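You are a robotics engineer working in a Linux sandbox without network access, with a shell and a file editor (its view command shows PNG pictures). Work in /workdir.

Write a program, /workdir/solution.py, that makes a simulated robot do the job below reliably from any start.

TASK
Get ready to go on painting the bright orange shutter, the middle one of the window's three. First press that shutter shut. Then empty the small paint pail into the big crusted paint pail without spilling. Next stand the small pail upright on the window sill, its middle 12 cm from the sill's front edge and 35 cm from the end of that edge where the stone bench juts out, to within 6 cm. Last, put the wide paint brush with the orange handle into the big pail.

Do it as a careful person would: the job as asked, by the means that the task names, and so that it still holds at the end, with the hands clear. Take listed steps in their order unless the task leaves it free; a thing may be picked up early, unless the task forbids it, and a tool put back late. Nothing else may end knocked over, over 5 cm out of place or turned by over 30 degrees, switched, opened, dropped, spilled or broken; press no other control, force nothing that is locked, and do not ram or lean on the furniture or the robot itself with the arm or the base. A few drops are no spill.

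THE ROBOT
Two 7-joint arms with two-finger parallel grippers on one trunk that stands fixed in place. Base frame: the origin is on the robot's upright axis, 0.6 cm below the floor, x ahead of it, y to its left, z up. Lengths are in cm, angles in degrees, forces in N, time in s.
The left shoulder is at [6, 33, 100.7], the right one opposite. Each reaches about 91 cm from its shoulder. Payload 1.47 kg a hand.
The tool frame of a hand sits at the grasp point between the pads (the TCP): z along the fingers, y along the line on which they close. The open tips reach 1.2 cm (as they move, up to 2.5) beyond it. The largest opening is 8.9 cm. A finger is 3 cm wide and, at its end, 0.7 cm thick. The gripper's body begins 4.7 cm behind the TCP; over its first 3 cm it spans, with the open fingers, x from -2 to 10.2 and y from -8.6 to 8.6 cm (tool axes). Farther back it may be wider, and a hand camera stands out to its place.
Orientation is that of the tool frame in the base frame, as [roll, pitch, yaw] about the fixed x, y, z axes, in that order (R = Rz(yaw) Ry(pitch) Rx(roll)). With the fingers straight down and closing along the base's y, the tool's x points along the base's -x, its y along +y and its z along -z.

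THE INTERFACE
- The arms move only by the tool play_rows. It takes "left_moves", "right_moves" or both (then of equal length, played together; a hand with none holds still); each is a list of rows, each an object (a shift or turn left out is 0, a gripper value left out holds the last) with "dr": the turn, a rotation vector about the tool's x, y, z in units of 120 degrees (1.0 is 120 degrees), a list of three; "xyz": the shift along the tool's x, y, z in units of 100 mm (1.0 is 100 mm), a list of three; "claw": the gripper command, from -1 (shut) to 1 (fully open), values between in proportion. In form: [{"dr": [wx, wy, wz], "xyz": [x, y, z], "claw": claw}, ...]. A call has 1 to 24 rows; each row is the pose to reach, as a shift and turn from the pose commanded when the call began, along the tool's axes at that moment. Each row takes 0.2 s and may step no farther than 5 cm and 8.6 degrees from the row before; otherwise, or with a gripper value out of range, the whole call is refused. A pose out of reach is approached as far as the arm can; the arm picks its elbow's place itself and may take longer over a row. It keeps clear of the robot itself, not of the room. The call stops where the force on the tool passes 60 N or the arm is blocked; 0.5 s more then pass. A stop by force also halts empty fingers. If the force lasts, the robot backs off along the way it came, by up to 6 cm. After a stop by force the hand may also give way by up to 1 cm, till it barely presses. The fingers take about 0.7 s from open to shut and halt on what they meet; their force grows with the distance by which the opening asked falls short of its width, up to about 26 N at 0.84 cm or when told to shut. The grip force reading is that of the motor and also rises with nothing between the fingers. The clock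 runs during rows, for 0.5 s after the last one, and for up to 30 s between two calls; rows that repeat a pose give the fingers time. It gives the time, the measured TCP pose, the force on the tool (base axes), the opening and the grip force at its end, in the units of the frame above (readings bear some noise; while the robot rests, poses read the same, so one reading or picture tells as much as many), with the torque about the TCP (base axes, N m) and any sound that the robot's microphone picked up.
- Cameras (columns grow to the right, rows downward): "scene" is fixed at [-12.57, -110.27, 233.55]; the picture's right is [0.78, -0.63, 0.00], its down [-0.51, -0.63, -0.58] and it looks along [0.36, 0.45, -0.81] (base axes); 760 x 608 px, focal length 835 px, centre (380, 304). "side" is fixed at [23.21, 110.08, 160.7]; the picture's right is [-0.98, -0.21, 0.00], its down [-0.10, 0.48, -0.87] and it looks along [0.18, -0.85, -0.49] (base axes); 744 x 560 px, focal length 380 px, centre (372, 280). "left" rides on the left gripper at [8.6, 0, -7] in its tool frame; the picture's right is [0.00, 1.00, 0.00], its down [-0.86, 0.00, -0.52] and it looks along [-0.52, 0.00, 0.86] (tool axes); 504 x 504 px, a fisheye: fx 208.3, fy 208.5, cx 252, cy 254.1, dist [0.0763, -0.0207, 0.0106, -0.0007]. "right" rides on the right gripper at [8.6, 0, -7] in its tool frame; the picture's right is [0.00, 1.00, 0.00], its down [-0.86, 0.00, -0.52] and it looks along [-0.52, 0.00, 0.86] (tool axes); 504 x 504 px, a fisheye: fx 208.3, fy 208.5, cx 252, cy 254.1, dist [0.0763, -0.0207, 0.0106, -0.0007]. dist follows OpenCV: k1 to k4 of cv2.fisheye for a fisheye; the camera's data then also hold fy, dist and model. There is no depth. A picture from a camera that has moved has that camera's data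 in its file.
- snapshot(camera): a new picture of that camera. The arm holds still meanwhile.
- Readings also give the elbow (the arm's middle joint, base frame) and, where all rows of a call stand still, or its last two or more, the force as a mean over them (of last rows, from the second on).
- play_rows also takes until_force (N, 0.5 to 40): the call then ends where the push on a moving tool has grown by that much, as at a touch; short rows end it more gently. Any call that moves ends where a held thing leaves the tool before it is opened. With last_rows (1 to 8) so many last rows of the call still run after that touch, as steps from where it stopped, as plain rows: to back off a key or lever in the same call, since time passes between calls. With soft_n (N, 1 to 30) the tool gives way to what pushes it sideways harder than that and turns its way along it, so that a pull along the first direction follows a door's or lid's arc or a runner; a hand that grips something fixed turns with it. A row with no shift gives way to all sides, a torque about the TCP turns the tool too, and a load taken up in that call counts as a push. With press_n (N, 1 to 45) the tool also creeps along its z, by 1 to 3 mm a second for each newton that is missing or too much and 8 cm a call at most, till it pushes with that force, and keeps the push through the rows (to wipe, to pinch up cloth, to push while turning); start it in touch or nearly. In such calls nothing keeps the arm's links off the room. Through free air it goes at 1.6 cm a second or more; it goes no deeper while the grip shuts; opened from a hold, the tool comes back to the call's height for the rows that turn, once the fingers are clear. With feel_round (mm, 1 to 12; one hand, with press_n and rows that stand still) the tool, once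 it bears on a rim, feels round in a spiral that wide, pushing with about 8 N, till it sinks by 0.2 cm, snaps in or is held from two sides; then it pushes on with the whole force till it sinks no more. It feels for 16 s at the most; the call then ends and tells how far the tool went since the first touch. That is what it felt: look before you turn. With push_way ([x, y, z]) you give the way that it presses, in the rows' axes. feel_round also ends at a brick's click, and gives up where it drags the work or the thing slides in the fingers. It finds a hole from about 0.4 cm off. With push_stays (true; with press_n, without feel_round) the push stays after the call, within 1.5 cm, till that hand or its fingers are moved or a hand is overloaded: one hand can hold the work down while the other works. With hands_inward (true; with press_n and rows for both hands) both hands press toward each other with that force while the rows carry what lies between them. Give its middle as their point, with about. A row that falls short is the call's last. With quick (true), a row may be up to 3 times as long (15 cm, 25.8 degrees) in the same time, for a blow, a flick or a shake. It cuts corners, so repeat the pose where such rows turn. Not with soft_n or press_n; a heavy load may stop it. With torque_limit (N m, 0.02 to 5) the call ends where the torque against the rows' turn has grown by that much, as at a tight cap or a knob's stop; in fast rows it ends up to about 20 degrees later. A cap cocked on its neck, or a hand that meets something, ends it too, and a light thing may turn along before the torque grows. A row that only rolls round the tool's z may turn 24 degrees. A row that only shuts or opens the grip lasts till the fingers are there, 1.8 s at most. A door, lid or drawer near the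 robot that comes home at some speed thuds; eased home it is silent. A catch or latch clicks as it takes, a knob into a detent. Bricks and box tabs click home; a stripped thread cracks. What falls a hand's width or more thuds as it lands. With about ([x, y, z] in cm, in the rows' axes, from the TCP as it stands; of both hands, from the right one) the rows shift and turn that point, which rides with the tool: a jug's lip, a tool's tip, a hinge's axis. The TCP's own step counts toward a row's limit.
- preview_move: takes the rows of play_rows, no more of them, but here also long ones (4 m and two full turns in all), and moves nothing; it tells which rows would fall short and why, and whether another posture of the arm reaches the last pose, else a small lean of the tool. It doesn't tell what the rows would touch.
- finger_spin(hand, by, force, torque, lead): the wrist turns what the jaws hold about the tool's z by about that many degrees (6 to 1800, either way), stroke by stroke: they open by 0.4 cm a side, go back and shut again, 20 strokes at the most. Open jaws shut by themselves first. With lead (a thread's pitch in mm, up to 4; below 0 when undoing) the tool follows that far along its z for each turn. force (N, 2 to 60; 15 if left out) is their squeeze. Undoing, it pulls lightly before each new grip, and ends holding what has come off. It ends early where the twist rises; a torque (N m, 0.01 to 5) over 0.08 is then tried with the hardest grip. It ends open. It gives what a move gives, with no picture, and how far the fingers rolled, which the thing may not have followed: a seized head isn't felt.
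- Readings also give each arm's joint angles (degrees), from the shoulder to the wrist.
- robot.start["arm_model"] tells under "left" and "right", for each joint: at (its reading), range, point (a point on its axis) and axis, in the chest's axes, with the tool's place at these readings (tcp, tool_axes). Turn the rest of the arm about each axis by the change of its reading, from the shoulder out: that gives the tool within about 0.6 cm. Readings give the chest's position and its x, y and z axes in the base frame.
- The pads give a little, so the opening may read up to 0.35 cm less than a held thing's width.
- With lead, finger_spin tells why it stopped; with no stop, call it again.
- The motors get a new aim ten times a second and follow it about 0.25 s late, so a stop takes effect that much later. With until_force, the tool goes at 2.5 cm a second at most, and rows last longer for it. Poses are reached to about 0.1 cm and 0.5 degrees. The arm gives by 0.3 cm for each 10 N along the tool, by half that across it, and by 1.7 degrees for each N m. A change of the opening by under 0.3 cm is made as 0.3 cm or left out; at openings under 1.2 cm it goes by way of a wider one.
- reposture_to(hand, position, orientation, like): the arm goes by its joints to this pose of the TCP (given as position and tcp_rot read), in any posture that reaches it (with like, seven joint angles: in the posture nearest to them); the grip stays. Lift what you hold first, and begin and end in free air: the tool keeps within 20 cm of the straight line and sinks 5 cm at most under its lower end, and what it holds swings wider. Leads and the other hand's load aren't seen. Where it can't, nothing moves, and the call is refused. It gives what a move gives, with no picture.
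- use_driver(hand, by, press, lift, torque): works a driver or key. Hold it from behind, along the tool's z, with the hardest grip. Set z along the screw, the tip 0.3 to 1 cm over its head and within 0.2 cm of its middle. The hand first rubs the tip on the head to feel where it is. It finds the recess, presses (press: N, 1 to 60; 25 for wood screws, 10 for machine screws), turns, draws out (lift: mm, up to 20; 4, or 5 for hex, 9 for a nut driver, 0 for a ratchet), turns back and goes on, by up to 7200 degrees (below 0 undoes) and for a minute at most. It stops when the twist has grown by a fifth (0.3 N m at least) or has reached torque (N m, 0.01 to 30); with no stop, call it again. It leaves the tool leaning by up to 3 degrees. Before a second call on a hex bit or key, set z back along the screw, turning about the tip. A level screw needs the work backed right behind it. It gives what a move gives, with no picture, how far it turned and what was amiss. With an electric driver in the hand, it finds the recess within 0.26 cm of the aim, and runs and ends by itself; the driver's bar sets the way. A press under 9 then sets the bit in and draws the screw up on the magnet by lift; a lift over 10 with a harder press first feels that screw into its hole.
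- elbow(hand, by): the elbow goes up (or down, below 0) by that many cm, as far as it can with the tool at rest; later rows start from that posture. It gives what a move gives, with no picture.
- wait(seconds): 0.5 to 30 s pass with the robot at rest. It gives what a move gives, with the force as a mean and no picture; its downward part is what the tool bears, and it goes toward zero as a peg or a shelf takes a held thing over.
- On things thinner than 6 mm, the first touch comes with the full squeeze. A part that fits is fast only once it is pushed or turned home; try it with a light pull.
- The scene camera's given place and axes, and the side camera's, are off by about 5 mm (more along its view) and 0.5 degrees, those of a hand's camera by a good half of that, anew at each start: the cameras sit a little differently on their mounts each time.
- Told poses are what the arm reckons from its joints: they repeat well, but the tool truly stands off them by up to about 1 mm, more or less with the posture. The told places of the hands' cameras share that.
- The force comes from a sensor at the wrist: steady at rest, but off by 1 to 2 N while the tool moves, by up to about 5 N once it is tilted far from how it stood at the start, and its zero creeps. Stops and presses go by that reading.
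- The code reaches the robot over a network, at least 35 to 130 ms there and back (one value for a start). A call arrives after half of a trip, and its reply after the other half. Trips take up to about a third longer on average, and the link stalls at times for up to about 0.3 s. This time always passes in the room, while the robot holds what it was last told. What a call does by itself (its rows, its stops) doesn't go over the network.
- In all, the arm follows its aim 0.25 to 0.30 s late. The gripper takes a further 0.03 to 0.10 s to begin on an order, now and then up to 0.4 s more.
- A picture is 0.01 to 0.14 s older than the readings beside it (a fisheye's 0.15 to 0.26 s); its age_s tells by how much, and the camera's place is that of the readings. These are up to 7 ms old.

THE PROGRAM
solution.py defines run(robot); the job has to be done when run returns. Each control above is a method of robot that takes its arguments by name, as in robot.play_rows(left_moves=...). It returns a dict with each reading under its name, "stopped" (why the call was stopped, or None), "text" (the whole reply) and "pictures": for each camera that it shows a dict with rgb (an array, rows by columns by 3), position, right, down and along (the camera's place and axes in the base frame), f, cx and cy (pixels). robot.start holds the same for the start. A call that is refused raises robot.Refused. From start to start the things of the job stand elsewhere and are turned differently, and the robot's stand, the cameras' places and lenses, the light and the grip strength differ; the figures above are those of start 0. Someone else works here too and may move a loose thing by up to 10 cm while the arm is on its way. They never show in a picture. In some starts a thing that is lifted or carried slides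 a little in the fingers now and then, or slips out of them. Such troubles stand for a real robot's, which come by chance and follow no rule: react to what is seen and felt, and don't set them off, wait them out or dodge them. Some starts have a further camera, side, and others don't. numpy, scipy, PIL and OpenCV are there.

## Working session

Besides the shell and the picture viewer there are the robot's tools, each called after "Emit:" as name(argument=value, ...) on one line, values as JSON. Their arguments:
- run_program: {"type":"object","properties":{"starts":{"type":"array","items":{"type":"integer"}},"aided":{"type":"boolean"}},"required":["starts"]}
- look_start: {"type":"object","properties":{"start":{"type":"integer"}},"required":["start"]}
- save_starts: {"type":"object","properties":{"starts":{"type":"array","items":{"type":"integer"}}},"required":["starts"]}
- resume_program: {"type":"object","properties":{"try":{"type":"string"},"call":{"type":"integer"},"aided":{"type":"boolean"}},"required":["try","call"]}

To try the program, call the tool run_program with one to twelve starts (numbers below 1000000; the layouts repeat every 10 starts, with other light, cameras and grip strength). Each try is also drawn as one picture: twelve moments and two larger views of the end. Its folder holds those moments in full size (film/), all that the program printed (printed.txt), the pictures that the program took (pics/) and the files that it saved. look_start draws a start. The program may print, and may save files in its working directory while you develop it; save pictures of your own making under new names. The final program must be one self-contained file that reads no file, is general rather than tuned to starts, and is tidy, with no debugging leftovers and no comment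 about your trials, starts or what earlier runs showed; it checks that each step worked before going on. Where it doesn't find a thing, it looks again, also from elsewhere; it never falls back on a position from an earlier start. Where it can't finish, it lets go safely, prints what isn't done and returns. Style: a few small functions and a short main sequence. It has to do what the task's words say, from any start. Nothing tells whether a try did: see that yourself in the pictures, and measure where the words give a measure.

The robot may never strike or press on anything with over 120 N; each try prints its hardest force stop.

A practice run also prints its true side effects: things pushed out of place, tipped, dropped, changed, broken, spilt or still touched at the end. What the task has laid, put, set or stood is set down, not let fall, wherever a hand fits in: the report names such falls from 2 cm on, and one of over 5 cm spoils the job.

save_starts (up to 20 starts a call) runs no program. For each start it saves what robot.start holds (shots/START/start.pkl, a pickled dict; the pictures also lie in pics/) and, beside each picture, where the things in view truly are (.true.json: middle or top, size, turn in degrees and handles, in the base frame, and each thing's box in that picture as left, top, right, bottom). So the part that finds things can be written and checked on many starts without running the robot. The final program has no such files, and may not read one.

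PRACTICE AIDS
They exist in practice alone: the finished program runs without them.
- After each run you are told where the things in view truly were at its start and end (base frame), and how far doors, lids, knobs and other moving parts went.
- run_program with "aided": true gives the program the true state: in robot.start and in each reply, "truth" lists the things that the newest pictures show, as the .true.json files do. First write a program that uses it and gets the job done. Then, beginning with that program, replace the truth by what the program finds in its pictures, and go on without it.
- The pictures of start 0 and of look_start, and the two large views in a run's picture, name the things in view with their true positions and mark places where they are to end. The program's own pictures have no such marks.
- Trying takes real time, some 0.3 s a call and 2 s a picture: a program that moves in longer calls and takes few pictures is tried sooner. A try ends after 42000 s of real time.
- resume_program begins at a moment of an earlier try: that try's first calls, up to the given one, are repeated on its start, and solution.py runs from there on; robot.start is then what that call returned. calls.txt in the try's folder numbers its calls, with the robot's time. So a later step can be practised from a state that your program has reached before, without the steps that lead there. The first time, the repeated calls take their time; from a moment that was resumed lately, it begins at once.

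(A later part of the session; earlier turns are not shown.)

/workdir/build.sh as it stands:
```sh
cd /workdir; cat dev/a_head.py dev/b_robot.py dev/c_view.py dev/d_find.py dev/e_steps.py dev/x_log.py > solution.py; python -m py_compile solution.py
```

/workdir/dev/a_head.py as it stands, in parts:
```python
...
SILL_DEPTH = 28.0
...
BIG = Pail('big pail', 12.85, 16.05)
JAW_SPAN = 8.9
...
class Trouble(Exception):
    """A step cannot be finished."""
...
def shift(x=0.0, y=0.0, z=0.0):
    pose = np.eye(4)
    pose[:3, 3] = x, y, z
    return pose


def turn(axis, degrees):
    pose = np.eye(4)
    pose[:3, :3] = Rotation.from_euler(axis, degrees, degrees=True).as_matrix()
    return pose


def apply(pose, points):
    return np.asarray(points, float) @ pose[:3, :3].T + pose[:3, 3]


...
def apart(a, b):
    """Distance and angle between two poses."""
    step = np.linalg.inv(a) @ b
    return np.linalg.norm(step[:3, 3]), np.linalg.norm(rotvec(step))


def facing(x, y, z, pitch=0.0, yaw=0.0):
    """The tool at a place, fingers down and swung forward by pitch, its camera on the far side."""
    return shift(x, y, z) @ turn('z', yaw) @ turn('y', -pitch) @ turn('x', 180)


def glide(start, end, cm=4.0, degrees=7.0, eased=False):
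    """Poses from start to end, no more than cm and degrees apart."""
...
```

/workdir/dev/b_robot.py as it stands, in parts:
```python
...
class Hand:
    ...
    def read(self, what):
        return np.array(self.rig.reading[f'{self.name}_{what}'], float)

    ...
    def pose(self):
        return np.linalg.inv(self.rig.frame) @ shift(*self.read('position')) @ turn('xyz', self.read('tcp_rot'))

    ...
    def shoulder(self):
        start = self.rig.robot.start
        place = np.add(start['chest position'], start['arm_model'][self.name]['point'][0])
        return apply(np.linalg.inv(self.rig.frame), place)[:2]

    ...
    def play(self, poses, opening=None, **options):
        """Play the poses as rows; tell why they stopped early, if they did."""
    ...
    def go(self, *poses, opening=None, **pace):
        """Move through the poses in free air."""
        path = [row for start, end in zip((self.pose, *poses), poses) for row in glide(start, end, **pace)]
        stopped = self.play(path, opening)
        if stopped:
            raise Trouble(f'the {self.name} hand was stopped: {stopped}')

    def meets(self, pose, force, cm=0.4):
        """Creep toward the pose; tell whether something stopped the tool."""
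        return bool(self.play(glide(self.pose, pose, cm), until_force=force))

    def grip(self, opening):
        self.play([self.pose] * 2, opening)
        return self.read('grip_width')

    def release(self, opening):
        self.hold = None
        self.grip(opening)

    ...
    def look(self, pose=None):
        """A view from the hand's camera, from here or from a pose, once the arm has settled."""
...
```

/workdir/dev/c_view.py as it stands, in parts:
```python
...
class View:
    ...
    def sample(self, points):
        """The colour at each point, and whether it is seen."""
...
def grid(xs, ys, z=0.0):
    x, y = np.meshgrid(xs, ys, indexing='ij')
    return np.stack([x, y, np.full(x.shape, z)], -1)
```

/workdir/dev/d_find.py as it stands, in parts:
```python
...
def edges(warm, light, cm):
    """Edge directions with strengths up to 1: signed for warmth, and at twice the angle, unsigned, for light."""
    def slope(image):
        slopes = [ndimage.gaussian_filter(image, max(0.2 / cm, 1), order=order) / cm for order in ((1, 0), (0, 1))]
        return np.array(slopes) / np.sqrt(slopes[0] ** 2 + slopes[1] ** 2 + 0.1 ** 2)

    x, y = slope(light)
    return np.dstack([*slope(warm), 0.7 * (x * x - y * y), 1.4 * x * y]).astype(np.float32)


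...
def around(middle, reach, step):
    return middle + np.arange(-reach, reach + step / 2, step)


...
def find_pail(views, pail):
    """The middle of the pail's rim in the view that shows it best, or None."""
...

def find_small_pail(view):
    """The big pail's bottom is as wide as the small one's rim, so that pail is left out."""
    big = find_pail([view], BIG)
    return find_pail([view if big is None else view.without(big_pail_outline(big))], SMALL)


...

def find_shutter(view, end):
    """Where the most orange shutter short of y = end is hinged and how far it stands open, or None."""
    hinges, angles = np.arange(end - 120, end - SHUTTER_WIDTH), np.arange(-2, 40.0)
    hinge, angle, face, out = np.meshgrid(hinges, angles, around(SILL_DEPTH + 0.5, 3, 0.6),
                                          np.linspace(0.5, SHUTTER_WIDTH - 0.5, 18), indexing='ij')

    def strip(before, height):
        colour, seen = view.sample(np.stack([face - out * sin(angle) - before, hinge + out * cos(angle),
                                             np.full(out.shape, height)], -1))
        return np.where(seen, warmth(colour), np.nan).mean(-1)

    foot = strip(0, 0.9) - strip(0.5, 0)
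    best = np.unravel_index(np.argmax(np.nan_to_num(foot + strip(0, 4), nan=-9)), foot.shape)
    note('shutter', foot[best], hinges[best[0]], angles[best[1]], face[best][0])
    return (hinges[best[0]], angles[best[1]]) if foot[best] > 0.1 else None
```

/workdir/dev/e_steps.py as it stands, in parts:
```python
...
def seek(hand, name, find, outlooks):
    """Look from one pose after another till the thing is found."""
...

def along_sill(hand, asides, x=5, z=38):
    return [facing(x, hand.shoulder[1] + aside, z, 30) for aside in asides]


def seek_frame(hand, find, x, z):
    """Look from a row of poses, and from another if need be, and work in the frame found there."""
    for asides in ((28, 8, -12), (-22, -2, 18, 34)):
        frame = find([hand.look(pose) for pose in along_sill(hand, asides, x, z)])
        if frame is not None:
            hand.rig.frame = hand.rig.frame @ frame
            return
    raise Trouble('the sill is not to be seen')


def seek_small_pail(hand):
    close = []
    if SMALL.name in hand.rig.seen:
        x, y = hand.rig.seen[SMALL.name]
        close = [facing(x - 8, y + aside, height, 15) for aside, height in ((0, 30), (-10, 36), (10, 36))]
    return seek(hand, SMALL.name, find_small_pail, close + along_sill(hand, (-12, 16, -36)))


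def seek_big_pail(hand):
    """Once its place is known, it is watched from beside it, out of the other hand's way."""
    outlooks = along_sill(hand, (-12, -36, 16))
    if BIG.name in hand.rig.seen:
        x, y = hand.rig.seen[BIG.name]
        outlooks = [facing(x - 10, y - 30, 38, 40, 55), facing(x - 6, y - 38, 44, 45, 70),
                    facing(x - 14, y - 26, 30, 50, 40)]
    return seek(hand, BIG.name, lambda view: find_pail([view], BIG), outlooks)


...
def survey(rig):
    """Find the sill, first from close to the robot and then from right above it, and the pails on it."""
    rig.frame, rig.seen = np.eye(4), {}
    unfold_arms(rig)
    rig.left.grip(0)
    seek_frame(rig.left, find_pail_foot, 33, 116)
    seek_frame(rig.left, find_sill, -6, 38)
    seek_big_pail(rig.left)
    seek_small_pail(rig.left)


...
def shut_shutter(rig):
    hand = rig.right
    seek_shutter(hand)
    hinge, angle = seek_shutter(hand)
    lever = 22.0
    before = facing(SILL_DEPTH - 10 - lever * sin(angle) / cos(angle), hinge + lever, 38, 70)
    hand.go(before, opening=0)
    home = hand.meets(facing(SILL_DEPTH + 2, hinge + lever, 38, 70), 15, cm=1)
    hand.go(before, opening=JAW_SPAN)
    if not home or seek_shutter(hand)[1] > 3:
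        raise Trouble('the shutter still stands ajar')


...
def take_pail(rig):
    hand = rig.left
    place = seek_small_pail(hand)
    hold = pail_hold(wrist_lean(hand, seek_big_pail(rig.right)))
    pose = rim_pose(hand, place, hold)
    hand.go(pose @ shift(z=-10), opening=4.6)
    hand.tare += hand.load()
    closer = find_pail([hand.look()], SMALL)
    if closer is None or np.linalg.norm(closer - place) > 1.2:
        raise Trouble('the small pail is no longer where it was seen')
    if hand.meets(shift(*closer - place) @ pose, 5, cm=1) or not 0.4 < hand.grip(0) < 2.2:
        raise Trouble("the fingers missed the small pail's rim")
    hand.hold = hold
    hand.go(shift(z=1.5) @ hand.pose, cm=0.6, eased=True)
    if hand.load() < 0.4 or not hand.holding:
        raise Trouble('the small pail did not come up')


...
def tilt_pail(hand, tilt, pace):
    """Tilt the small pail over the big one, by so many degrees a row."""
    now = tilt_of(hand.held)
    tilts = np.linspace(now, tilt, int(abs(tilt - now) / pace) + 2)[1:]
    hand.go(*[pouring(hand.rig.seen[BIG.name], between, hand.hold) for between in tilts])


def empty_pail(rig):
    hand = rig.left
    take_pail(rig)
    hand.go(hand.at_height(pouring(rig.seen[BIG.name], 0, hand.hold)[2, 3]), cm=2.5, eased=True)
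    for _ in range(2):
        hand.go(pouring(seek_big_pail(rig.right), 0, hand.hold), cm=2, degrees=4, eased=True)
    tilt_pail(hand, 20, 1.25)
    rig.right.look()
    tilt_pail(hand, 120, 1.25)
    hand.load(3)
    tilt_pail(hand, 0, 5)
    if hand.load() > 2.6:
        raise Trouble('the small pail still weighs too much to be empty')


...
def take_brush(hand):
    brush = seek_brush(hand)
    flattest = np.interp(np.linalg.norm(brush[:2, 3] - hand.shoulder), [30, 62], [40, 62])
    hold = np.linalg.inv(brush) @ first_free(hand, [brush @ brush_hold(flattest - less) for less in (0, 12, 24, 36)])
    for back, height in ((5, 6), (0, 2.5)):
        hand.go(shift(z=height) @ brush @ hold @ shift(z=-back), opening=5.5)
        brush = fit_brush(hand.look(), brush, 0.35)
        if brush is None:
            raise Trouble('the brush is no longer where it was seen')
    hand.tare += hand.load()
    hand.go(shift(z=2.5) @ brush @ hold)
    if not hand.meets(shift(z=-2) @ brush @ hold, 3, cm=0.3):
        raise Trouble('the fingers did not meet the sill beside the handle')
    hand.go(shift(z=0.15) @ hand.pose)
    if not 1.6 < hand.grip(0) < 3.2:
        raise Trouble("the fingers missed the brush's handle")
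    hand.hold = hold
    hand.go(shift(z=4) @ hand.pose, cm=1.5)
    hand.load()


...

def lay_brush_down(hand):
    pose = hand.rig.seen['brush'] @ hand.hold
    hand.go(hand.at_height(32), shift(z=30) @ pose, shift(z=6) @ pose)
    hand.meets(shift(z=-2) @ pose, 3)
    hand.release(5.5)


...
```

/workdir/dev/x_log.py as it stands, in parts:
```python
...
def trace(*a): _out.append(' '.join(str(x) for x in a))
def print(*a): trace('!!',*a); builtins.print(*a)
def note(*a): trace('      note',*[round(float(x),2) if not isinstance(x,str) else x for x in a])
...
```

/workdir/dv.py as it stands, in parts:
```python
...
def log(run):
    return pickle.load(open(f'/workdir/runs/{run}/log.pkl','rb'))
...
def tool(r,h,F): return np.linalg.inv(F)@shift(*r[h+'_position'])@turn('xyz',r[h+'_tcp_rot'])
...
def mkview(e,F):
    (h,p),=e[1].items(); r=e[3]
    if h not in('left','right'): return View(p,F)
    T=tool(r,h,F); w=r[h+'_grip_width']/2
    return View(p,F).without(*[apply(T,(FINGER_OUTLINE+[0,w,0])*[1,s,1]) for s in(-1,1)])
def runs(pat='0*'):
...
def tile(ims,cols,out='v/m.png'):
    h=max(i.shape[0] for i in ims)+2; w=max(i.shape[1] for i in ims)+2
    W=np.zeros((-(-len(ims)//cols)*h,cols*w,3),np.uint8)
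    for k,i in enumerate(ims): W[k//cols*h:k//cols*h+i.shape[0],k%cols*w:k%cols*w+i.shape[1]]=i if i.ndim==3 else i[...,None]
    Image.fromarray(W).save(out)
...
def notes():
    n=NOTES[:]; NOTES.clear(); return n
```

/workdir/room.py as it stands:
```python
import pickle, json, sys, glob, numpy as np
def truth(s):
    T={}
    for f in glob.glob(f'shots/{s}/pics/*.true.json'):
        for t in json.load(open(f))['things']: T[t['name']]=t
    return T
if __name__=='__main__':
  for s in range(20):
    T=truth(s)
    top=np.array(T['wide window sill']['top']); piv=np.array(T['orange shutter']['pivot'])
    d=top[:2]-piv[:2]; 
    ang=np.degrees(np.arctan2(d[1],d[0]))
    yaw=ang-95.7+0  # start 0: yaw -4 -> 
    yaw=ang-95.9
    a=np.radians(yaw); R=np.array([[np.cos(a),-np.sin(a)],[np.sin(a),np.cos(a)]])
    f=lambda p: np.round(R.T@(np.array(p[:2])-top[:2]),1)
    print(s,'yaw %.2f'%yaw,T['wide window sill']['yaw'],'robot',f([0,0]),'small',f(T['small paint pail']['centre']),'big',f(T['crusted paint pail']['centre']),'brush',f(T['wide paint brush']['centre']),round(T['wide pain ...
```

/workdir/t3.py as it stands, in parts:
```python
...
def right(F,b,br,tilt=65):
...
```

Emit:
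run_program(starts=[8,30,31,32,33,35,36,37,39], aided=true)

```text
start 8: the program ran to its end; ended at 195 s after 132 calls; force stops 0; side effects: none; picture: runs/011_start8/film.png
truly, at the start (base frame, cm): orange shutter middle [46.8, -62.3, 128.8], turned to 13.0 degrees (shut 0.0, open 100.0); small paint pail middle [45.2, 44.2, 77.9], turned -6.0 degrees; crusted paint pail middle [39.9, 12.5, 79.6], turned -101.0 degrees; wide window sill top [46.5, 51.4, 71.6], turned -96.0 degrees; wide paint brush middle [29.0, -55.3, 72.4], turned 22.0 degrees; dull red shutter middle [55.1, -20.6, 128.7], turned to 0.0 degrees (shut 0.0, open 100.0)
truly, at the end (base frame, cm): orange shutter middle [50.9, -62.6, 128.8], turned to -0.0 degrees (shut 0.0, open 100.0); small paint pail middle [45.5, 49.4, 77.9], turned -7.0 degrees; crusted paint pail middle [39.9, 12.5, 79.6], turned -101.0 degrees; wide window sill top [46.5, 51.4, 71.6], turned -96.0 degrees; wide paint brush middle [37.8, 10.5, 81.3], turned 44.0 degrees; bristles middle [44.7, 17.3, 74.2], turned to -0.7 degrees (shut 0.0, open 28.0); water spray bottle trigger middle [57.1, 73.5, 89.6], turned to -0.0 degrees (shut 0.0, open 20.0); dull red shutter foot bolt middle [53.9, -4.9, 77.4], slid to 2.5 (shut 2.5, open 0.0); water spray bottle middle [54.1, 72.7, 82.8], turned -166.0 degrees; dull red shutter middle [55.1, -20.6, 128.7], turned to 0.0 degrees (shut 0.0, open 100.0)
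truly, parts that move: orange shutter turns from 0 (shut) to 100 (open) degrees: 13 at the start, -0 to 13 on the way, -0 at the end; dull red shutter turns from 0 (shut) to 100 (open) degrees: 0 at the start, 0 to 0 on the way, 0 at the end; orange shutter foot bolt slides from 25 (shut) to 0 (open) mm: 0 at the start, 0 to 0 on the way, 0 at the end; water spray bottle trigger turns from 0 (shut) to 20 (open) degrees: -0 at the start, -0 to -0 on the way, -0 at the end; dull red shutter foot bolt slides from 25 (shut) to 0 (open) mm: 25 at the start, 25 to 25 on the way, 25 at the end; brown shutter foot bolt slides from 25 (shut) to 0 (open) mm: 0 at the start, 0 to 0 on the way, 0 at the end; bristles turns from 0 (shut) to 28 (open) degrees: 0.2 at the start, -0.7 to 0.3 on the way, -0.7 at the end
frame err [0.9 0.4 0.1] -0.4
All done.

start 30: the program ran to its end; ended at 245 s after 168 calls; force stops 0; side effects: none; picture: runs/011_start30/film.png
truly, at the start (base frame, cm): orange shutter middle [60.7, -79.3, 129.8], turned to 13.0 degrees (shut 0.0, open 100.0); small paint pail middle [57.2, 27.8, 78.9], turned 40.0 degrees; crusted paint pail middle [55.2, -4.1, 80.7], turned 85.0 degrees; wide window sill top [58.0, 34.4, 72.6], turned -94.0 degrees; wide paint brush middle [42.9, -72.6, 73.5], turned 24.0 degrees
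truly, at the end (base frame, cm): orange shutter middle [64.9, -79.5, 129.8], turned to -0.0 degrees (shut 0.0, open 100.0); small paint pail middle [56.9, 31.8, 78.9], turned 37.0 degrees; crusted paint pail middle [55.2, -4.1, 80.7], turned 85.0 degrees; wide window sill top [58.0, 34.4, 72.6], turned -94.0 degrees; wide paint brush middle [53.1, -6.3, 82.4], turned 43.0 degrees; bristles middle [60.2, 0.3, 75.3], turned to -1.8 degrees (shut 0.0, open 28.0); water spray bottle trigger middle [68.2, 56.7, 90.7], turned to -0.0 degrees (shut 0.0, open 20.0); dull red shutter foot bolt middle [66.7, -21.8, 78.4], slid to 2.5 (shut 2.5, open 0.0); water spray bottle middle [65.2, 55.9, 83.9], turned -164.0 degrees; dull red shutter middle [68.2, -37.5, 129.7], turned to 0.0 degrees (shut 0.0, open 100.0)
truly, parts that move: orange shutter turns from 0 (shut) to 100 (open) degrees: 13 at the start, -0 to 13 on the way, -0 at the end; water spray bottle trigger turns from 0 (shut) to 20 (open) degrees: -0 at the start, -0 to -0 on the way, -0 at the end; bristles turns from 0 (shut) to 28 (open) degrees: 0.2 at the start, -1.9 to 0.3 on the way, -1.8 at the end; orange shutter foot bolt slides from 25 (shut) to 0 (open) mm: 0 at the start, 0 to 0 on the way, 0 at the end; brown shutter foot bolt slides from 25 (shut) to 0 (open) mm: 0 at the start, 0 to 0 on the way, 0 at the end; dull red shutter turns from 0 (shut) to 100 (open) degrees: 0 at the start, 0 to 0 on the way, 0 at the end; dull red shutter foot bolt slides from 25 (shut) to 0 (open) mm: 25 at the start, 25 to 25 on the way, 25 at the end
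survey: the sill is not to be seen
frame err [0.7 0.2 0.3] -0.4
moved empty_pail/take_pail/grip small paint pail [ 12.8 -38.7   6. ] -> [ 13.2 -38.1   6. ] 0 40.0 39.0
slid empty_pail/tilt_pail small paint pail [ 0.2 -0.4 -0.5] 49
All done.

start 31: the program ran to its end; ended at 196 s after 131 calls; force stops 1, the hardest at 60 N; side effects: none; picture: runs/011_start31/film.png
truly, at the start (base frame, cm): orange shutter middle [82.2, -65.8, 130.2], turned to 13.0 degrees (shut 0.0, open 100.0); small paint pail middle [66.7, 41.8, 79.3], turned 65.0 degrees; crusted paint pail middle [68.9, 6.2, 81.0], turned -79.0 degrees; wide window sill top [65.8, 46.8, 73.0], turned -88.0 degrees; wide paint brush middle [63.6, -61.3, 73.8], turned 30.0 degrees
truly, at the end (base frame, cm): orange shutter middle [86.4, -65.5, 130.2], turned to -0.0 degrees (shut 0.0, open 100.0); small paint pail middle [65.4, 43.7, 79.3], turned 63.0 degrees; crusted paint pail middle [68.9, 6.2, 81.0], turned -79.0 degrees; wide window sill top [65.8, 46.8, 73.0], turned -88.0 degrees; wide paint brush middle [67.0, 3.8, 82.5], turned 54.0 degrees; bristles middle [72.7, 11.7, 75.3], turned to -0.6 degrees (shut 0.0, open 28.0); dull red shutter foot bolt middle [81.2, -7.9, 78.8], slid to 2.5 (shut 2.5, open 0.0); water spray bottle trigger middle [73.2, 70.1, 91.0], turned to -0.0 degrees (shut 0.0, open 20.0); water spray bottle middle [70.4, 69.0, 84.2], turned -158.0 degrees; dull red shutter middle [84.6, -23.3, 130.1], turned to 0.0 degrees (shut 0.0, open 100.0)
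truly, parts that move: orange shutter turns from 0 (shut) to 100 (open) degrees: 13 at the start, -0 to 13 on the way, -0 at the end; water spray bottle trigger turns from 0 (shut) to 20 (open) degrees: -0 at the start, -0 to -0 on the way, -0 at the end; orange shutter foot bolt slides from 25 (shut) to 0 (open) mm: 0 at the start, 0 to 0 on the way, 0 at the end; bristles turns from 0 (shut) to 28 (open) degrees: 0.2 at the start, -0.6 to 0.4 on the way, -0.6 at the end; brown shutter foot bolt slides from 25 (shut) to 0 (open) mm: 0 at the start, 0 to 0 on the way, 0 at the end; dull red shutter turns from 0 (shut) to 100 (open) degrees: 0 at the start, 0 to 0 on the way, 0 at the end; dull red shutter foot bolt slides from 25 (shut) to 0 (open) mm: 25 at the start, 25 to 25 on the way, 25 at the end
frame err [ 0.6 -0.5  0.3] -0.0
slid empty_pail/tilt_pail small paint pail [ 0.5 -0.1 -0.4] 50
All done.

start 32: the program ran to its end; ended at 178 s after 144 calls; force stops 0; side effects: none; picture: runs/011_start32/film.png
truly, at the start (base frame, cm): orange shutter middle [67.3, -74.2, 128.9], turned to 13.0 degrees (shut 0.0, open 100.0); small paint pail middle [57.0, 25.0, 77.9], turned 81.0 degrees; crusted paint pail middle [51.5, -4.6, 79.7], turned -87.0 degrees; wide window sill top [50.7, 38.3, 71.6], turned -87.0 degrees; wide paint brush middle [48.7, -69.8, 72.5], turned 31.0 degrees
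truly, at the end (base frame, cm): orange shutter middle [67.3, -74.2, 128.9], turned to 13.0 degrees (shut 0.0, open 100.0); small paint pail middle [57.0, 25.0, 77.9], turned 81.0 degrees; crusted paint pail middle [51.5, -4.6, 79.7], turned -87.0 degrees; wide window sill top [50.7, 38.3, 71.6], turned -87.0 degrees; wide paint brush middle [48.7, -69.8, 72.5], turned 31.0 degrees; water spray bottle trigger middle [58.1, 61.7, 89.7], turned to -0.0 degrees (shut 0.0, open 20.0); water spray bottle middle [55.3, 60.5, 82.9], turned -157.0 degrees; masking tape middle [52.3, 82.4, 72.9], turned -87.0 degrees; bristles middle [30.4, 79.0, 72.5], turned to 0.2 degrees (shut 0.0, open 28.0)
truly, parts that move: orange shutter turns from 0 (shut) to 100 (open) degrees: 13 at the start, 13 to 13 on the way, 13 at the end; water spray bottle trigger turns from 0 (shut) to 20 (open) degrees: -0 at the start, -0 to -0 on the way, -0 at the end; bristles turns from 0 (shut) to 28 (open) degrees: 0.2 at the start, 0.2 to 0.2 on the way, 0.2 at the end
survey: the sill is not to be seen
survey: the sill is not to be seen
survey: the sill is not to be seen
survey: the sill is not to be seen
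Not done: find the sill and the pails, shut the orange shutter, empty the small pail, stand the small pail in its place, put the brush into the big pail

start 33: the program ran to its end; ended at 238 s after 168 calls; force stops 0; side effects: none; picture: runs/011_start33/film.png
truly, at the start (base frame, cm): orange shutter middle [59.4, -81.9, 128.5], turned to 13.0 degrees (shut 0.0, open 100.0); small paint pail middle [58.7, 20.3, 77.6], turned 155.0 degrees; crusted paint pail middle [50.7, -15.4, 79.3], turned -12.0 degrees; wide window sill top [55.3, 31.8, 71.3], turned -94.0 degrees; wide paint brush middle [41.5, -75.4, 72.1], turned 24.0 degrees; dull red shutter middle [66.3, -39.9, 128.4], turned to 0.0 degrees (shut 0.0, open 100.0)
truly, at the end (base frame, cm): orange shutter middle [63.6, -82.0, 128.5], turned to -0.0 degrees (shut 0.0, open 100.0); small paint pail middle [54.2, 28.1, 77.6], turned 154.0 degrees; crusted paint pail middle [50.7, -15.4, 79.3], turned -12.0 degrees; wide window sill top [55.3, 31.8, 71.3], turned -94.0 degrees; wide paint brush middle [48.5, -17.6, 80.8], turned 47.0 degrees; bristles middle [55.2, -10.5, 73.6], turned to -1.6 degrees (shut 0.0, open 28.0); dull red shutter foot bolt middle [64.6, -24.3, 77.1], slid to 2.5 (shut 2.5, open 0.0); water spray bottle trigger middle [65.1, 54.2, 89.3], turned to -0.0 degrees (shut 0.0, open 20.0); water spray bottle middle [62.2, 53.4, 82.5], turned -164.0 degrees; dull red shutter middle [66.3, -39.9, 128.4], turned to 0.0 degrees (shut 0.0, open 100.0)
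truly, parts that move: orange shutter turns from 0 (shut) to 100 (open) degrees: 13 at the start, -0 to 13 on the way, -0 at the end; dull red shutter turns from 0 (shut) to 100 (open) degrees: 0 at the start, 0 to 0 on the way, 0 at the end; water spray bottle trigger turns from 0 (shut) to 20 (open) degrees: -0 at the start, -0 to -0 on the way, -0 at the end; bristles turns from 0 (shut) to 28 (open) degrees: 0.2 at the start, -1.6 to 0.3 on the way, -1.6 at the end; orange shutter foot bolt slides from 25 (shut) to 0 (open) mm: 0 at the start, 0 to 0 on the way, 0 at the end; brown shutter foot bolt slides from 25 (shut) to 0 (open) mm: 0 at the start, 0 to 0 on the way, 0 at the end; dull red shutter foot bolt slides from 25 (shut) to 0 (open) mm: 25 at the start, 25 to 25 on the way, 25 at the end
survey: the sill is not to be seen
frame err [ 0.8 -0.7 -0.1] -0.3
All done.

start 35: the program ran to its end; ended at 174 s after 144 calls; force stops 0; side effects: none; picture: runs/011_start35/film.png
truly, at the start (base frame, cm): orange shutter middle [71.9, -69.6, 128.2], turned to 13.0 degrees (shut 0.0, open 100.0); small paint pail middle [56.0, 30.2, 77.3], turned 142.0 degrees; crusted paint pail middle [55.3, -5.0, 79.0], turned -175.0 degrees; wide window sill top [50.3, 42.0, 71.0], turned -85.0 degrees; wide paint brush middle [53.2, -66.0, 71.8], turned 33.0 degrees
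truly, at the end (base frame, cm): orange shutter middle [71.9, -69.6, 128.2], turned to 13.0 degrees (shut 0.0, open 100.0); small paint pail middle [56.0, 30.2, 77.3], turned 142.0 degrees; crusted paint pail middle [55.3, -5.0, 79.0], turned -175.0 degrees; wide window sill top [50.3, 42.0, 71.0], turned -85.0 degrees; wide paint brush middle [53.2, -66.0, 71.8], turned 33.0 degrees; water spray bottle trigger middle [56.6, 65.7, 89.0], turned to -0.0 degrees (shut 0.0, open 20.0); water spray bottle middle [53.8, 64.4, 82.2], turned -155.0 degrees; masking tape middle [49.9, 86.1, 72.3], turned -85.0 degrees
truly, parts that move: orange shutter turns from 0 (shut) to 100 (open) degrees: 13 at the start, 13 to 13 on the way, 13 at the end; water spray bottle trigger turns from 0 (shut) to 20 (open) degrees: -0 at the start, -0 to -0 on the way, -0 at the end; dull red shutter foot bolt slides from 25 (shut) to 0 (open) mm: 25 at the start, 25 to 25 on the way, 25 at the end
survey: the sill is not to be seen
survey: the sill is not to be seen
survey: the sill is not to be seen
survey: the sill is not to be seen
Not done: find the sill and the pails, shut the orange shutter, empty the small pail, stand the small pail in its place, put the brush into the big pail

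start 36: the program ran to its end; ended at 194 s after 132 calls; force stops 0; side effects: none; picture: runs/011_start36/film.png
truly, at the start (base frame, cm): orange shutter middle [60.7, -59.6, 128.5], turned to 13.0 degrees (shut 0.0, open 100.0); small paint pail middle [38.7, 39.6, 77.5], turned 52.0 degrees; crusted paint pail middle [46.1, 12.0, 79.3], turned -178.0 degrees; wide window sill top [42.4, 52.7, 71.3], turned -87.0 degrees; wide paint brush middle [42.1, -55.4, 72.1], turned 31.0 degrees
truly, at the end (base frame, cm): orange shutter middle [64.9, -59.2, 128.5], turned to -0.0 degrees (shut 0.0, open 100.0); small paint pail middle [41.9, 49.9, 77.5], turned 95.0 degrees; crusted paint pail middle [46.1, 12.0, 79.3], turned -178.0 degrees; wide window sill top [42.4, 52.7, 71.3], turned -87.0 degrees; wide paint brush middle [44.3, 9.6, 80.9], turned 53.0 degrees; bristles middle [50.2, 17.3, 73.8], turned to -1.5 degrees (shut 0.0, open 28.0); dull red shutter foot bolt middle [58.7, -1.8, 77.1], slid to 2.5 (shut 2.5, open 0.0); water spray bottle trigger middle [49.4, 76.2, 89.3], turned to -0.0 degrees (shut 0.0, open 20.0); water spray bottle middle [46.6, 74.9, 82.5], turned -157.0 degrees; dull red shutter middle [62.3, -17.1, 128.3], turned to 0.0 degrees (shut 0.0, open 100.0)
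truly, parts that move: orange shutter turns from 0 (shut) to 100 (open) degrees: 13 at the start, -0 to 13 on the way, -0 at the end; water spray bottle trigger turns from 0 (shut) to 20 (open) degrees: -0 at the start, -0 to -0 on the way, -0 at the end; dull red shutter foot bolt slides from 25 (shut) to 0 (open) mm: 25 at the start, 25 to 25 on the way, 25 at the end; orange shutter foot bolt slides from 25 (shut) to 0 (open) mm: 0 at the start, 0 to 0 on the way, 0 at the end; bristles turns from 0 (shut) to 28 (open) degrees: 0.2 at the start, -13.8 to 0.3 on the way, -1.5 at the end; brown shutter foot bolt slides from 25 (shut) to 0 (open) mm: 0 at the start, 0 to 0 on the way, 0 at the end; dull red shutter turns from 0 (shut) to 100 (open) degrees: 0 at the start, 0 to 0 on the way, 0 at the end
frame err [ 1.  -0.1 -0.2] -0.5
slid empty_pail/seek_big_pail/reaches small paint pail [-0.2  0.1  0.6] 1
All done.

start 37: the program ran to its end; ended at 193 s after 144 calls; force stops 0; side effects: none; picture: runs/011_start37/film.png
truly, at the start (base frame, cm): orange shutter middle [74.8, -67.3, 130.0], turned to 13.0 degrees (shut 0.0, open 100.0); small paint pail middle [59.5, 32.8, 79.1], turned 127.0 degrees; crusted paint pail middle [53.6, -4.5, 80.9], turned 1.0 degrees; wide window sill top [53.1, 44.3, 72.8], turned -85.0 degrees; wide paint brush middle [56.0, -63.7, 73.7], turned 33.0 degrees
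truly, at the end (base frame, cm): orange shutter middle [74.8, -67.3, 130.0], turned to 13.0 degrees (shut 0.0, open 100.0); small paint pail middle [59.5, 32.8, 79.1], turned 127.0 degrees; crusted paint pail middle [53.6, -4.5, 80.9], turned 1.0 degrees; wide window sill top [53.1, 44.3, 72.8], turned -85.0 degrees; wide paint brush middle [56.0, -63.7, 73.7], turned 33.0 degrees; water spray bottle trigger middle [59.3, 68.0, 90.9], turned to -0.0 degrees (shut 0.0, open 20.0); water spray bottle middle [56.5, 66.7, 84.1], turned -155.0 degrees; masking tape middle [52.6, 88.5, 74.1], turned -85.0 degrees; bristles middle [30.9, 84.1, 73.7], turned to 0.2 degrees (shut 0.0, open 28.0)
truly, parts that move: orange shutter turns from 0 (shut) to 100 (open) degrees: 13 at the start, 13 to 13 on the way, 13 at the end; water spray bottle trigger turns from 0 (shut) to 20 (open) degrees: -0 at the start, -0 to -0 on the way, -0 at the end; bristles turns from 0 (shut) to 28 (open) degrees: 0.2 at the start, 0.2 to 0.2 on the way, 0.2 at the end
survey: the sill is not to be seen
survey: the sill is not to be seen
survey: the sill is not to be seen
survey: the sill is not to be seen
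Not done: find the sill and the pails, shut the orange shutter, empty the small pail, stand the small pail in its place, put the brush into the big pail

start 39: the program ran to its end; ended at 179 s after 144 calls; force stops 0; side effects: none; picture: runs/011_start39/film.png
truly, at the start (base frame, cm): orange shutter middle [60.6, -81.1, 129.5], turned to 13.0 degrees (shut 0.0, open 100.0); small paint pail middle [54.8, 22.1, 78.5], turned 85.0 degrees; crusted paint pail middle [51.1, -7.1, 80.3], turned -143.0 degrees; wide window sill top [49.4, 32.0, 72.3], turned -90.0 degrees; wide paint brush middle [42.3, -75.8, 73.1], turned 28.0 degrees; dull red shutter middle [64.9, -38.8, 129.3], turned to 0.0 degrees (shut 0.0, open 100.0)
truly, at the end (base frame, cm): orange shutter middle [60.6, -81.1, 129.5], turned to 13.0 degrees (shut 0.0, open 100.0); small paint pail middle [54.8, 22.1, 78.5], turned 85.0 degrees; crusted paint pail middle [51.1, -7.1, 80.3], turned -143.0 degrees; wide window sill top [49.4, 32.0, 72.3], turned -90.0 degrees; wide paint brush middle [42.3, -75.8, 73.1], turned 28.0 degrees; water spray bottle trigger middle [57.8, 55.0, 90.3], turned to -0.0 degrees (shut 0.0, open 20.0); water spray bottle middle [54.9, 54.0, 83.5], turned -160.0 degrees; masking tape middle [53.0, 76.0, 73.5], turned 90.0 degrees; bristles middle [31.0, 73.7, 73.1], turned to 0.2 degrees (shut 0.0, open 28.0)
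truly, parts that move: orange shutter turns from 0 (shut) to 100 (open) degrees: 13 at the start, 13 to 13 on the way, 13 at the end; dull red shutter turns from 0 (shut) to 100 (open) degrees: 0 at the start, 0 to 0 on the way, 0 at the end; water spray bottle trigger turns from 0 (shut) to 20 (open) degrees: -0 at the start, -0 to -0 on the way, -0 at the end; bristles turns from 0 (shut) to 28 (open) degrees: 0.2 at the start, 0.2 to 0.2 on the way, 0.2 at the end
survey: the sill is not to be seen
survey: the sill is not to be seen
survey: the sill is not to be seen
survey: the sill is not to be seen
Not done: find the sill and the pails, shut the orange shutter, empty the small pail, stand the small pail in its place, put the brush into the big pail
```

```bash
cd /workdir && for r in runs/011*; do echo -n "${r##*start}: "; grep -h "note sill" $r/trace.txt | head -4 | sed 's/ *note sill//' | tr '\n' '|'; echo; done; grep -v "look\|note" runs/011_start31/trace.txt | grep -B1 -A1 "stopped" | cut -c1-230; grep put_brush runs/011_start36/trace.txt | cut -c1-200
```

```text
30:  0.42 0.34| 0.39 0.34| 0.38 0.41|
31:  0.28 0.42|
32:  0.3 0.27| 0.31 0.28| 0.3 0.26| 0.3 0.27|
33:  0.43 0.31| 0.42 0.31| 0.41 0.39|
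35:  0.33 0.23| 0.32 0.19| 0.33 0.23| 0.32 0.19|
36:  0.24 0.47|
37:  0.3 0.31| 0.29 0.3| 0.3 0.31| 0.29 0.3|
39:  0.36 0.27| 0.35 0.2| 0.36 0.26| 0.35 0.18|
8:  0.33 0.74|
  48.7 shut_shutter r [12.9, -139.9, 38.0] F [0.0, -0.1, 0.0] w 0.0 q [-42, 15, 17, 98, 88, 25, -103]  
  54.5 shut_shutter/meets r [25.2, -139.7, 38.0] F [0.0, -0.1, -0.3] w 0.0 q [-29, 38, 12, 69, 68, 20, -82] stopped in row 14 (right hand): the force on the tool passed its limit at 60 N (the readin 
  55.9 shut_shutter r [12.9, -139.8, 38.0] F [-0.1, -0.1, -0.3] w 8.88 q [-43, 15, 17, 99, 88, 25, -102]  
--
 137.3 stand_pail/set_pail_down/load l [10.4, -42.0, 14.5] F [-0.6, -0.03, -1.2] w 1.4 q [8, 16, -10, 121, -17, 24, -1]  
 140.6 stand_pail/set_pail_down/meets l [10.4, -42.0, 9.9] F [-0.9, -0.1, -1.1] w 1.4 q [9, 21, -11, 122, -19, 18, 1] stopped in row 14 (left hand): the force on the tool changed by as much as was asked; the  
 142.0 stand_pail/set_pail_down/release/grip l [10.4, -42.0, 9.9] F [-0.81, -0.21, -0.06] w 4.6 q [9, 21, -11, 122, -19, 18, 1]  
--
 161.9 put_brush/take_brush r [6.2, -139.5, 5.0] F [-0.3, 0.3, -0.5] w 5.48 q [-60, 48, 24, 98, 71, 46, -134]  
 164.8 put_brush/take_brush/meets r [6.2, -139.6, 2.3] F [0.0, -0.1, -0.5] w 5.48 q [-59, 52, 23, 96, 71, 45, -136] stopped in row 11 (right hand): the force on the tool changed by as much as was asked; the 
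 165.6 put_brush/take_brush r [6.2, -139.6, 2.4] F [-0.2, 0.1, -0.5] w 5.48 q [-59, 52, 23, 96, 71, 45, -136]  
 148.6 put_brush/take_brush/seek_brush r [5.1, -144.6, 28.0] F [-0.3, 0.4, 0.0] w 8.88 q [-45, -16, 0, 135, 22, 48, -61]  
 153.3 put_brush/take_brush r [3.2, -142.0, 12.1] F [0.3, 1.2, 1.1] w 5.48 q [-40, 8, -18, 141, 67, 58, -142]  
 155.7 put_brush/take_brush r [6.6, -139.9, 5.4] F [0.2, 0.5, 1.1] w 5.48 q [-41, 20, -10, 138, 80, 52, -152]  
 158.1 put_brush/take_brush/load r [6.7, -139.9, 5.3] F [0.11, 0.64, 1.09] w 5.48 q [-41, 20, -10, 138, 80, 52, -152]  
 158.9 put_brush/take_brush r [6.7, -139.9, 5.5] F [0.1, 0.8, 1.0] w 5.48 q [-41, 20, -10, 138, 80, 52, -151]  
 161.8 put_brush/take_brush/meets r [6.6, -139.9, 2.8] F [-0.2, 0.3, 1.9] w 5.48 q [-42, 25, -9, 137, 83, 52, -155] stopped in row 11 (right hand): the force on the tool changed by as much as was aske
 162.6 put_brush/take_brush r [6.6, -139.9, 2.9] F [0.2, 0.7, 1.0] w 5.48 q [-42, 24, -9, 137, 83, 52, -155]  
 163.9 put_brush/take_brush/grip r [6.7, -139.9, 3.0] F [-0.3, 0.8, 1.95] w 1.95 q [-42, 24, -9, 137, 82, 53, -155]  
 165.1 put_brush/take_brush r [6.7, -139.9, 7.0] F [0.3, 0.6, 0.0] w 1.95 q [-41, 17, -10, 139, 78, 53, -149]  
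 166.3 put_brush/take_brush/load r [6.7, -140.0, 7.0] F [0.35, 0.77, -0.14] w 1.95 q [-41, 17, -10, 139, 78, 53, -149]  
 168.5 put_brush r [9.5, -138.9, 32.3] F [-0.1, 0.2, -0.6] w 1.95 q [-31, -8, 1, 115, 2, 72, -63]  
 173.3 put_brush r [12.8, -75.0, 33.0] F [-0.2, 0.3, -0.9] w 1.95 q [10, 23, 48, 83, -17, 78, 5]  
 176.1 put_brush r [12.9, -74.4, 32.8] F [-0.2, 0.1, -0.9] w 1.95 q [11, 24, 48, 82, -18, 79, 6]  
 181.5 put_brush/meets r [12.8, -74.4, 23.2] F [0.0, 0.1, -0.5] w 1.95 q [11, 27, 45, 95, -20, 64, 8]  
 186.9 put_brush/meets r [13.0, -74.4, 13.8] F [0.1, -0.2, 0.8] w 1.95 q [13, 34, 42, 101, -27, 53, 13]  
 187.7 put_brush/meets r [12.9, -74.4, 13.3] F [-0.2, -0.3, 1.8] w 1.95 q [13, 34, 42, 102, -28, 52, 13]  
moved put_brush/release/grip wide paint brush [ 12.1 -75.2  11.4] -> [ 12.4 -74.9   9.8] 37 53.0 53.0
 188.9 put_brush/release/grip r [12.9, -74.4, 13.2] F [-0.13, 0.05, 0.2] w 4.16 q [13, 34, 41, 102, -28, 52, 13]  
 190.5 put_brush r [13.3, -73.8, 19.3] F [0.1, 0.1, -0.1] w 4.16 q [12, 30, 44, 96, -24, 60, 10]  
 191.9 put_brush r [13.3, -73.8, 32.2] F [0.1, 0.3, -0.5] w 4.16 q [14, 26, 45, 81, -18, 78, 6]  
 193.3 put_brush/grip r [13.4, -73.8, 32.2] F [0.17, 0.02, -0.15] w 8.88 q [14, 26, 45, 81, -18, 78, 6]  
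```

```bash
cd /workdir && python - <<'E'
from dv import *
ims=[]
for r in ('32','35','39'):
    L,s=log('011_start'+r)
    ims+=[cv2.resize(list(L[k][1].values())[0]['rgb'],(400,400))[60:330] for k in (3,5,9)]
tile(ims,3)
E
```

```text
(no output)
```

View /workdir/v/m.png

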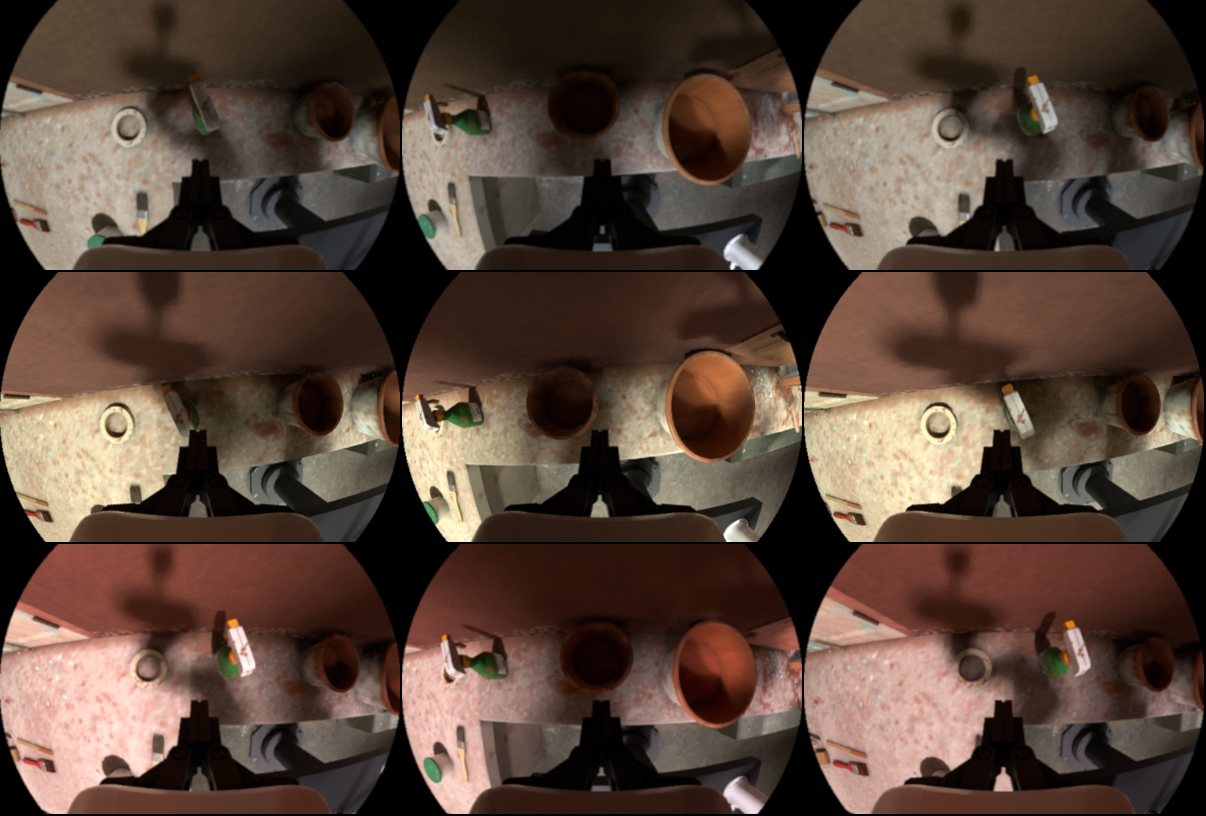

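```bash
cd /workdir && grep -n "60 N" runs/011_start31/calls.txt | cut -c1-400; grep -h -i "click\|thud" runs/01[01]*/trace.txt runs/00[78]*/trace.txt | sed 's/.*\(\[.sound.*\)/\1/' | sort | uniq -c | cut -c1-200; grep -h "shut_shutter/meets r" runs/01[01]*/trace.txt runs/00[78]*/trace.txt | cut -c1-80
```

```text
  49.2 shut_shutter/meets r [26.5, -141.2, 38.0] F [-1.9, -0.5, 1.9] w 0.0 q [-3
  48.7 shut_shutter/meets r [26.2, -141.3, 38.1] F [-2.3, -0.5, 1.9] w 0.0 q [-1
  49.5 shut_shutter/meets r [26.4, -140.2, 38.0] F [-2.9, 1.4, -0.8] w 0.0 q [-2
  95.4 shut_shutter/meets r [26.1, -141.5, 38.1] F [-2.1, 0.0, 0.4] w 0.0 q [-33
  54.5 shut_shutter/meets r [25.2, -139.7, 38.0] F [0.0, -0.1, -0.3] w 0.0 q [-2
  94.2 shut_shutter/meets r [25.8, -141.8, 38.0] F [-4.4, 2.1, -0.4] w 0.0 q [-3
  50.0 shut_shutter/meets r [26.0, -140.8, 38.0] F [-3.6, 3.2, 1.4] w 0.0 q [-17
  49.3 shut_shutter/meets r [25.8, -140.8, 38.1] F [-4.4, 1.5, 0.4] w 0.0 q [-14
  23.1 shut_shutter/meets r [25.7, -141.1, 38.0] F [-1.9, 0.9, -2.0] w 0.0 q [-3
  26.2 shut_shutter/meets r [25.8, -141.5, 38.2] F [-2.1, -0.7, -0.6] w 0.0 q [-
  23.2 shut_shutter/meets r [25.7, -141.3, 38.0] F [-2.5, 0.6, 1.2] w 0.0 q [-35
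  23.9 shut_shutter/meets r [25.8, -141.3, 38.0] F [-4.1, 0.3, 3.1] w 0.0 q [-32
  25.3 shut_shutter/meets r [25.7, -141.4, 38.0] F [-4.2, 0.5, -0.6] w 0.0 q [-1
  24.8 shut_shutter/meets r [25.7, -141.2, 38.0] F [-4.2, 0.9, -0.5] w 0.0 q [-3
  22.4 shut_shutter/meets r [25.7, -141.4, 38.0] F [-4.8, 1.2, 0.4] w 0.0 q [-12
  22.2 shut_shutter/meets r [25.6, -141.1, 38.0] F [-1.6, -1.1, 1.0] w 0.0 q [-3
```

```bash
cd /workdir && python - <<'E'
p='dev/b_robot.py'; s=open(p).read()
a=s.index('    def meets'); b=s.index('    def grip')
s=s[:a]+'''    def meets(self, pose, force, cm=0.3):
        """Creep toward the pose, the last stretch in rows of cm; tell whether something stopped the tool."""
        path = glide(self.pose, pose, cm)
        return bool(self.play(path[:-20:14] + path[-20:], until_force=force))

'''+s[b:]
open(p,'w').write(s)
p='dev/e_steps.py'; s=open(p).read()
s=s.replace('''def along_sill(hand, asides, x=5, z=38):
    return [facing(x, hand.shoulder[1] + aside, z, 30) for aside in asides]
''','''def along_sill(hand):
    return [facing(3, hand.shoulder[1] + aside, 38, 22) for aside in (-12, 16, -36)]
''')
s=s.replace('''    for asides in ((28, 8, -12), (-22, -2, 18, 34)):
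        frame = find([hand.look(pose) for pose in along_sill(hand, asides, x, z)])
''','''    for row in ((50, 30, 10), (0, 20, 40, 58)):
        views = [hand.look(pose) for pose in filter(hand.reaches, [facing(x, y, z, 15) for y in row])]
        frame = find(views) if len(views) > 1 else None
''')
s=s.replace("along_sill(hand, (-12, 16, -36))","along_sill(hand)").replace("along_sill(hand, (-12, -36, 16))","along_sill(hand)")
s=s.replace("find_sill, -6, 38","find_sill, -10, 37")
s=s.replace('''    home = hand.meets(facing(SILL_DEPTH + 2, hinge + lever, 38, 70), 15, cm=1)
''','''    home = any(hand.meets(facing(SILL_DEPTH + 0.5, hinge + lever, 38, 70), force, cm=0.25)
               and hand.pose[0, 3] > SILL_DEPTH - 4.5 for force in (12, 25, 40))
''')
s=s.replace("@ pose, 5, cm=1)","@ pose, 4)").replace("@ hold, 3, cm=0.3)","@ hold, 3)")
open(p,'w').write(s)
E
cat > v13.py <<'E'
from dv import *
def leaning(big,p): return shift(*big, 1.0) @ turn('z', 50) @ shift(8.3) @ turn('y', p) @ shift(-14.3)
def ridge(view,pose):
    best=[]
    for a in around(0,12,3):
        colour,seen=view.sample(apply(pose@turn('z',a),grid(np.arange(-8,2,.3),around(0,6,.3),0.9)))
        light=colour[...,1]; light=ndimage.uniform_filter1d(light,3,axis=1)
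        r=np.median(np.minimum(light[:,6:-6]-light[:,:-12],light[:,6:-6]-light[:,12:]),axis=0)
        best.append((r.max(),a,(r.argmax()-14)*.3))
    return np.round(max(best),2)
for n,L,s,F in runs('0*'):
    if len(L)<16 or 'put_brush' not in L[-1][0]: continue
    w=lambda e,nm: apply(np.linalg.inv(F),e[2][nm]['centre'])
    big=w(L[-1],'crusted paint pail')[:2]; out=[n,ridge(mkview(L[-1],F),leaning(big,36))]
    out+=[[ridge(mkview(e,F),leaning(big,36))[0] for e in L if 'seek_big' in e[0]][-3:]]
    for e in L:
        if e[0]=='empty_pail':
            p=find_pail([mkview(e,F)],BIG); out+=[None if p is None else (p-big).round(1),notes()]
    print(*out)
E
python v13.py 2>&1 | sed 's/np.float32//g;s/np.float64//g'
```

```text
007_start1 [  1.27 -12.     1.5 ] [(0.01), (-0.04), (0.0)]
007_start4 [1.33 6.   0.  ] [(-0.04), (-0.06), (-0.11)]
008_start0 [0.91 3.   0.3 ] [(-0.01), (0.42), (0.04)]
008_start2 [1.01 0.   0.6 ] [(0.06), (0.45), (0.0)]
008_start3 [0.98 0.   0.3 ] [(-0.03), (0.03), (0.01)]
008_start5 [0.89 3.   0.3 ] [(0.02), (0.07), (-0.01)]
008_start6 [ 0.93 -3.    0.3 ] [(0.04), (0.23), (-0.06)]
008_start7 [0.76 6.   0.3 ] [(0.02), (0.04), (-0.01)]
008_start9 [0.94 3.   0.3 ] [(0.03), (0.02), (-0.01)]
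010_start20 [ 0.84 -3.    0.  ] [(0.03), (0.01), (-0.03)] [0.9 0.3] [('big pail', 0.65)]
010_start26 [0.98 0.   0.6 ] [(0.05), (0.08), (-0.03)] None [('big pail', 0.49)]
010_start4 [1.35 3.   0.3 ] [(-0.11), (-0.02), (-0.09)] [ 0.5 -0.5] [('big pail', 0.62)]
011_start30 [ 0.9 -3.   0.6] [(0.39), (0.37), (-0.03)] [ 0.3 -0. ] [('big pail', 0.63)]
011_start31 [1.07 3.   0.3 ] [(0.56), (0.49), (0.01)] None [('big pail', 0.5)]
011_start33 [0.94 3.   0.3 ] [(-0.03), (0.07), (0.04)] [ 0.2 -0.5] [('big pail', 0.59)]
011_start36 [0.98 3.   0.6 ] [(0.64), (0.66), (-0.02)] [ 0.2 -0.4] [('big pail', 0.59)]
011_start8 [1.09 0.   0.3 ] [(0.5), (0.57), (-0.03)] [ 0.1 -0.6] [('big pail', 0.71)]
```

```bash
cd /workdir && python - <<'E'
p='dev/d_find.py'; s=open(p).read()
s=s.replace('''def find_shutter''','''def shows_handle(view, brush):
    """Whether a light bar is seen about where a brush in this pose has its handle."""
    light = view.sample(apply(brush, grid(np.arange(-7, 2, 0.3), around(0, 7, 0.3))))[0][..., 1]
    note('handle', np.median(light[:, 6:-6] - np.maximum(light[:, :-12], light[:, 12:]), axis=0).max())
    return np.median(light[:, 6:-6] - np.maximum(light[:, :-12], light[:, 12:]), axis=0).max() > 0.25


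def find_shutter''')
s=s.replace('''def find_small_pail''','''def find_big_pail(view):
    return find_pail([view], BIG)


def find_small_pail''').replace("    big = find_pail([view], BIG)\n    return find_pail([view if","    big = find_big_pail(view)\n    return find_pail([view if")
open(p,'w').write(s)
p='dev/e_steps.py'; s=open(p).read()
s=s.replace("lambda view: find_pail([view], BIG)","find_big_pail")
s=s.replace('''    tilt_pail(hand, 20, 1.25)
    rig.right.look()
''','')
a=s.index("    big = seek(hand, BIG.name, find_big_pail,\n"); b=s.index("def lay_brush_down")
s=s[:a]+'''    big = seek(hand, BIG.name, find_big_pail,
               [shift(0, aside) @ leaning(big, raised) @ hand.hold for aside, raised in ((0, 19), (-12, 24), (8, 24))])
    hand.go(leaning(big, 19) @ hand.hold)
    if hand.meets(leaning(big, 10) @ hand.hold, 2.5, cm=0.35):
        raise Trouble('the brush met something on its way into the pail')
    closer = find_big_pail(hand.look())
    if closer is not None and np.linalg.norm(closer - big) > 2:
        raise Trouble('the big pail is no longer where it was seen')
    hand.meets(leaning(big, -0.5) @ hand.hold, 2)
    if apart(hand.held, leaning(big))[0] > 3:
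        raise Trouble('the brush met something on its way into the pail')
    hand.release(4.2)
    hand.go(hand.pose @ shift(1, 0, -6), cm=1.5)
    hand.go(shift(z=13) @ hand.pose)
    hand.grip(JAW_SPAN)
    if not shows_handle(hand.look(), leaning(big, -2)):
        raise Trouble('the brush is not to be seen in the big pail')


'''+s[b:]
open(p,'w').write(s)
E
sh build.sh
cat > summ.sh <<'E'
for r in /workdir/runs/$1*; do echo -n "${r##*start}: "; grep -h "note" $r/trace.txt | sed 's/ *note //;s/big pail /B/;s/small pail /s/;s/brush /b/;s/shutter \([^ ]*\) [^ ]* \([^ ]*\) .*/S\1@\2/;s/0\././g' | tr '\n' ' ' | cut -c1-400; echo; done
E
```

```text
(no output)
```

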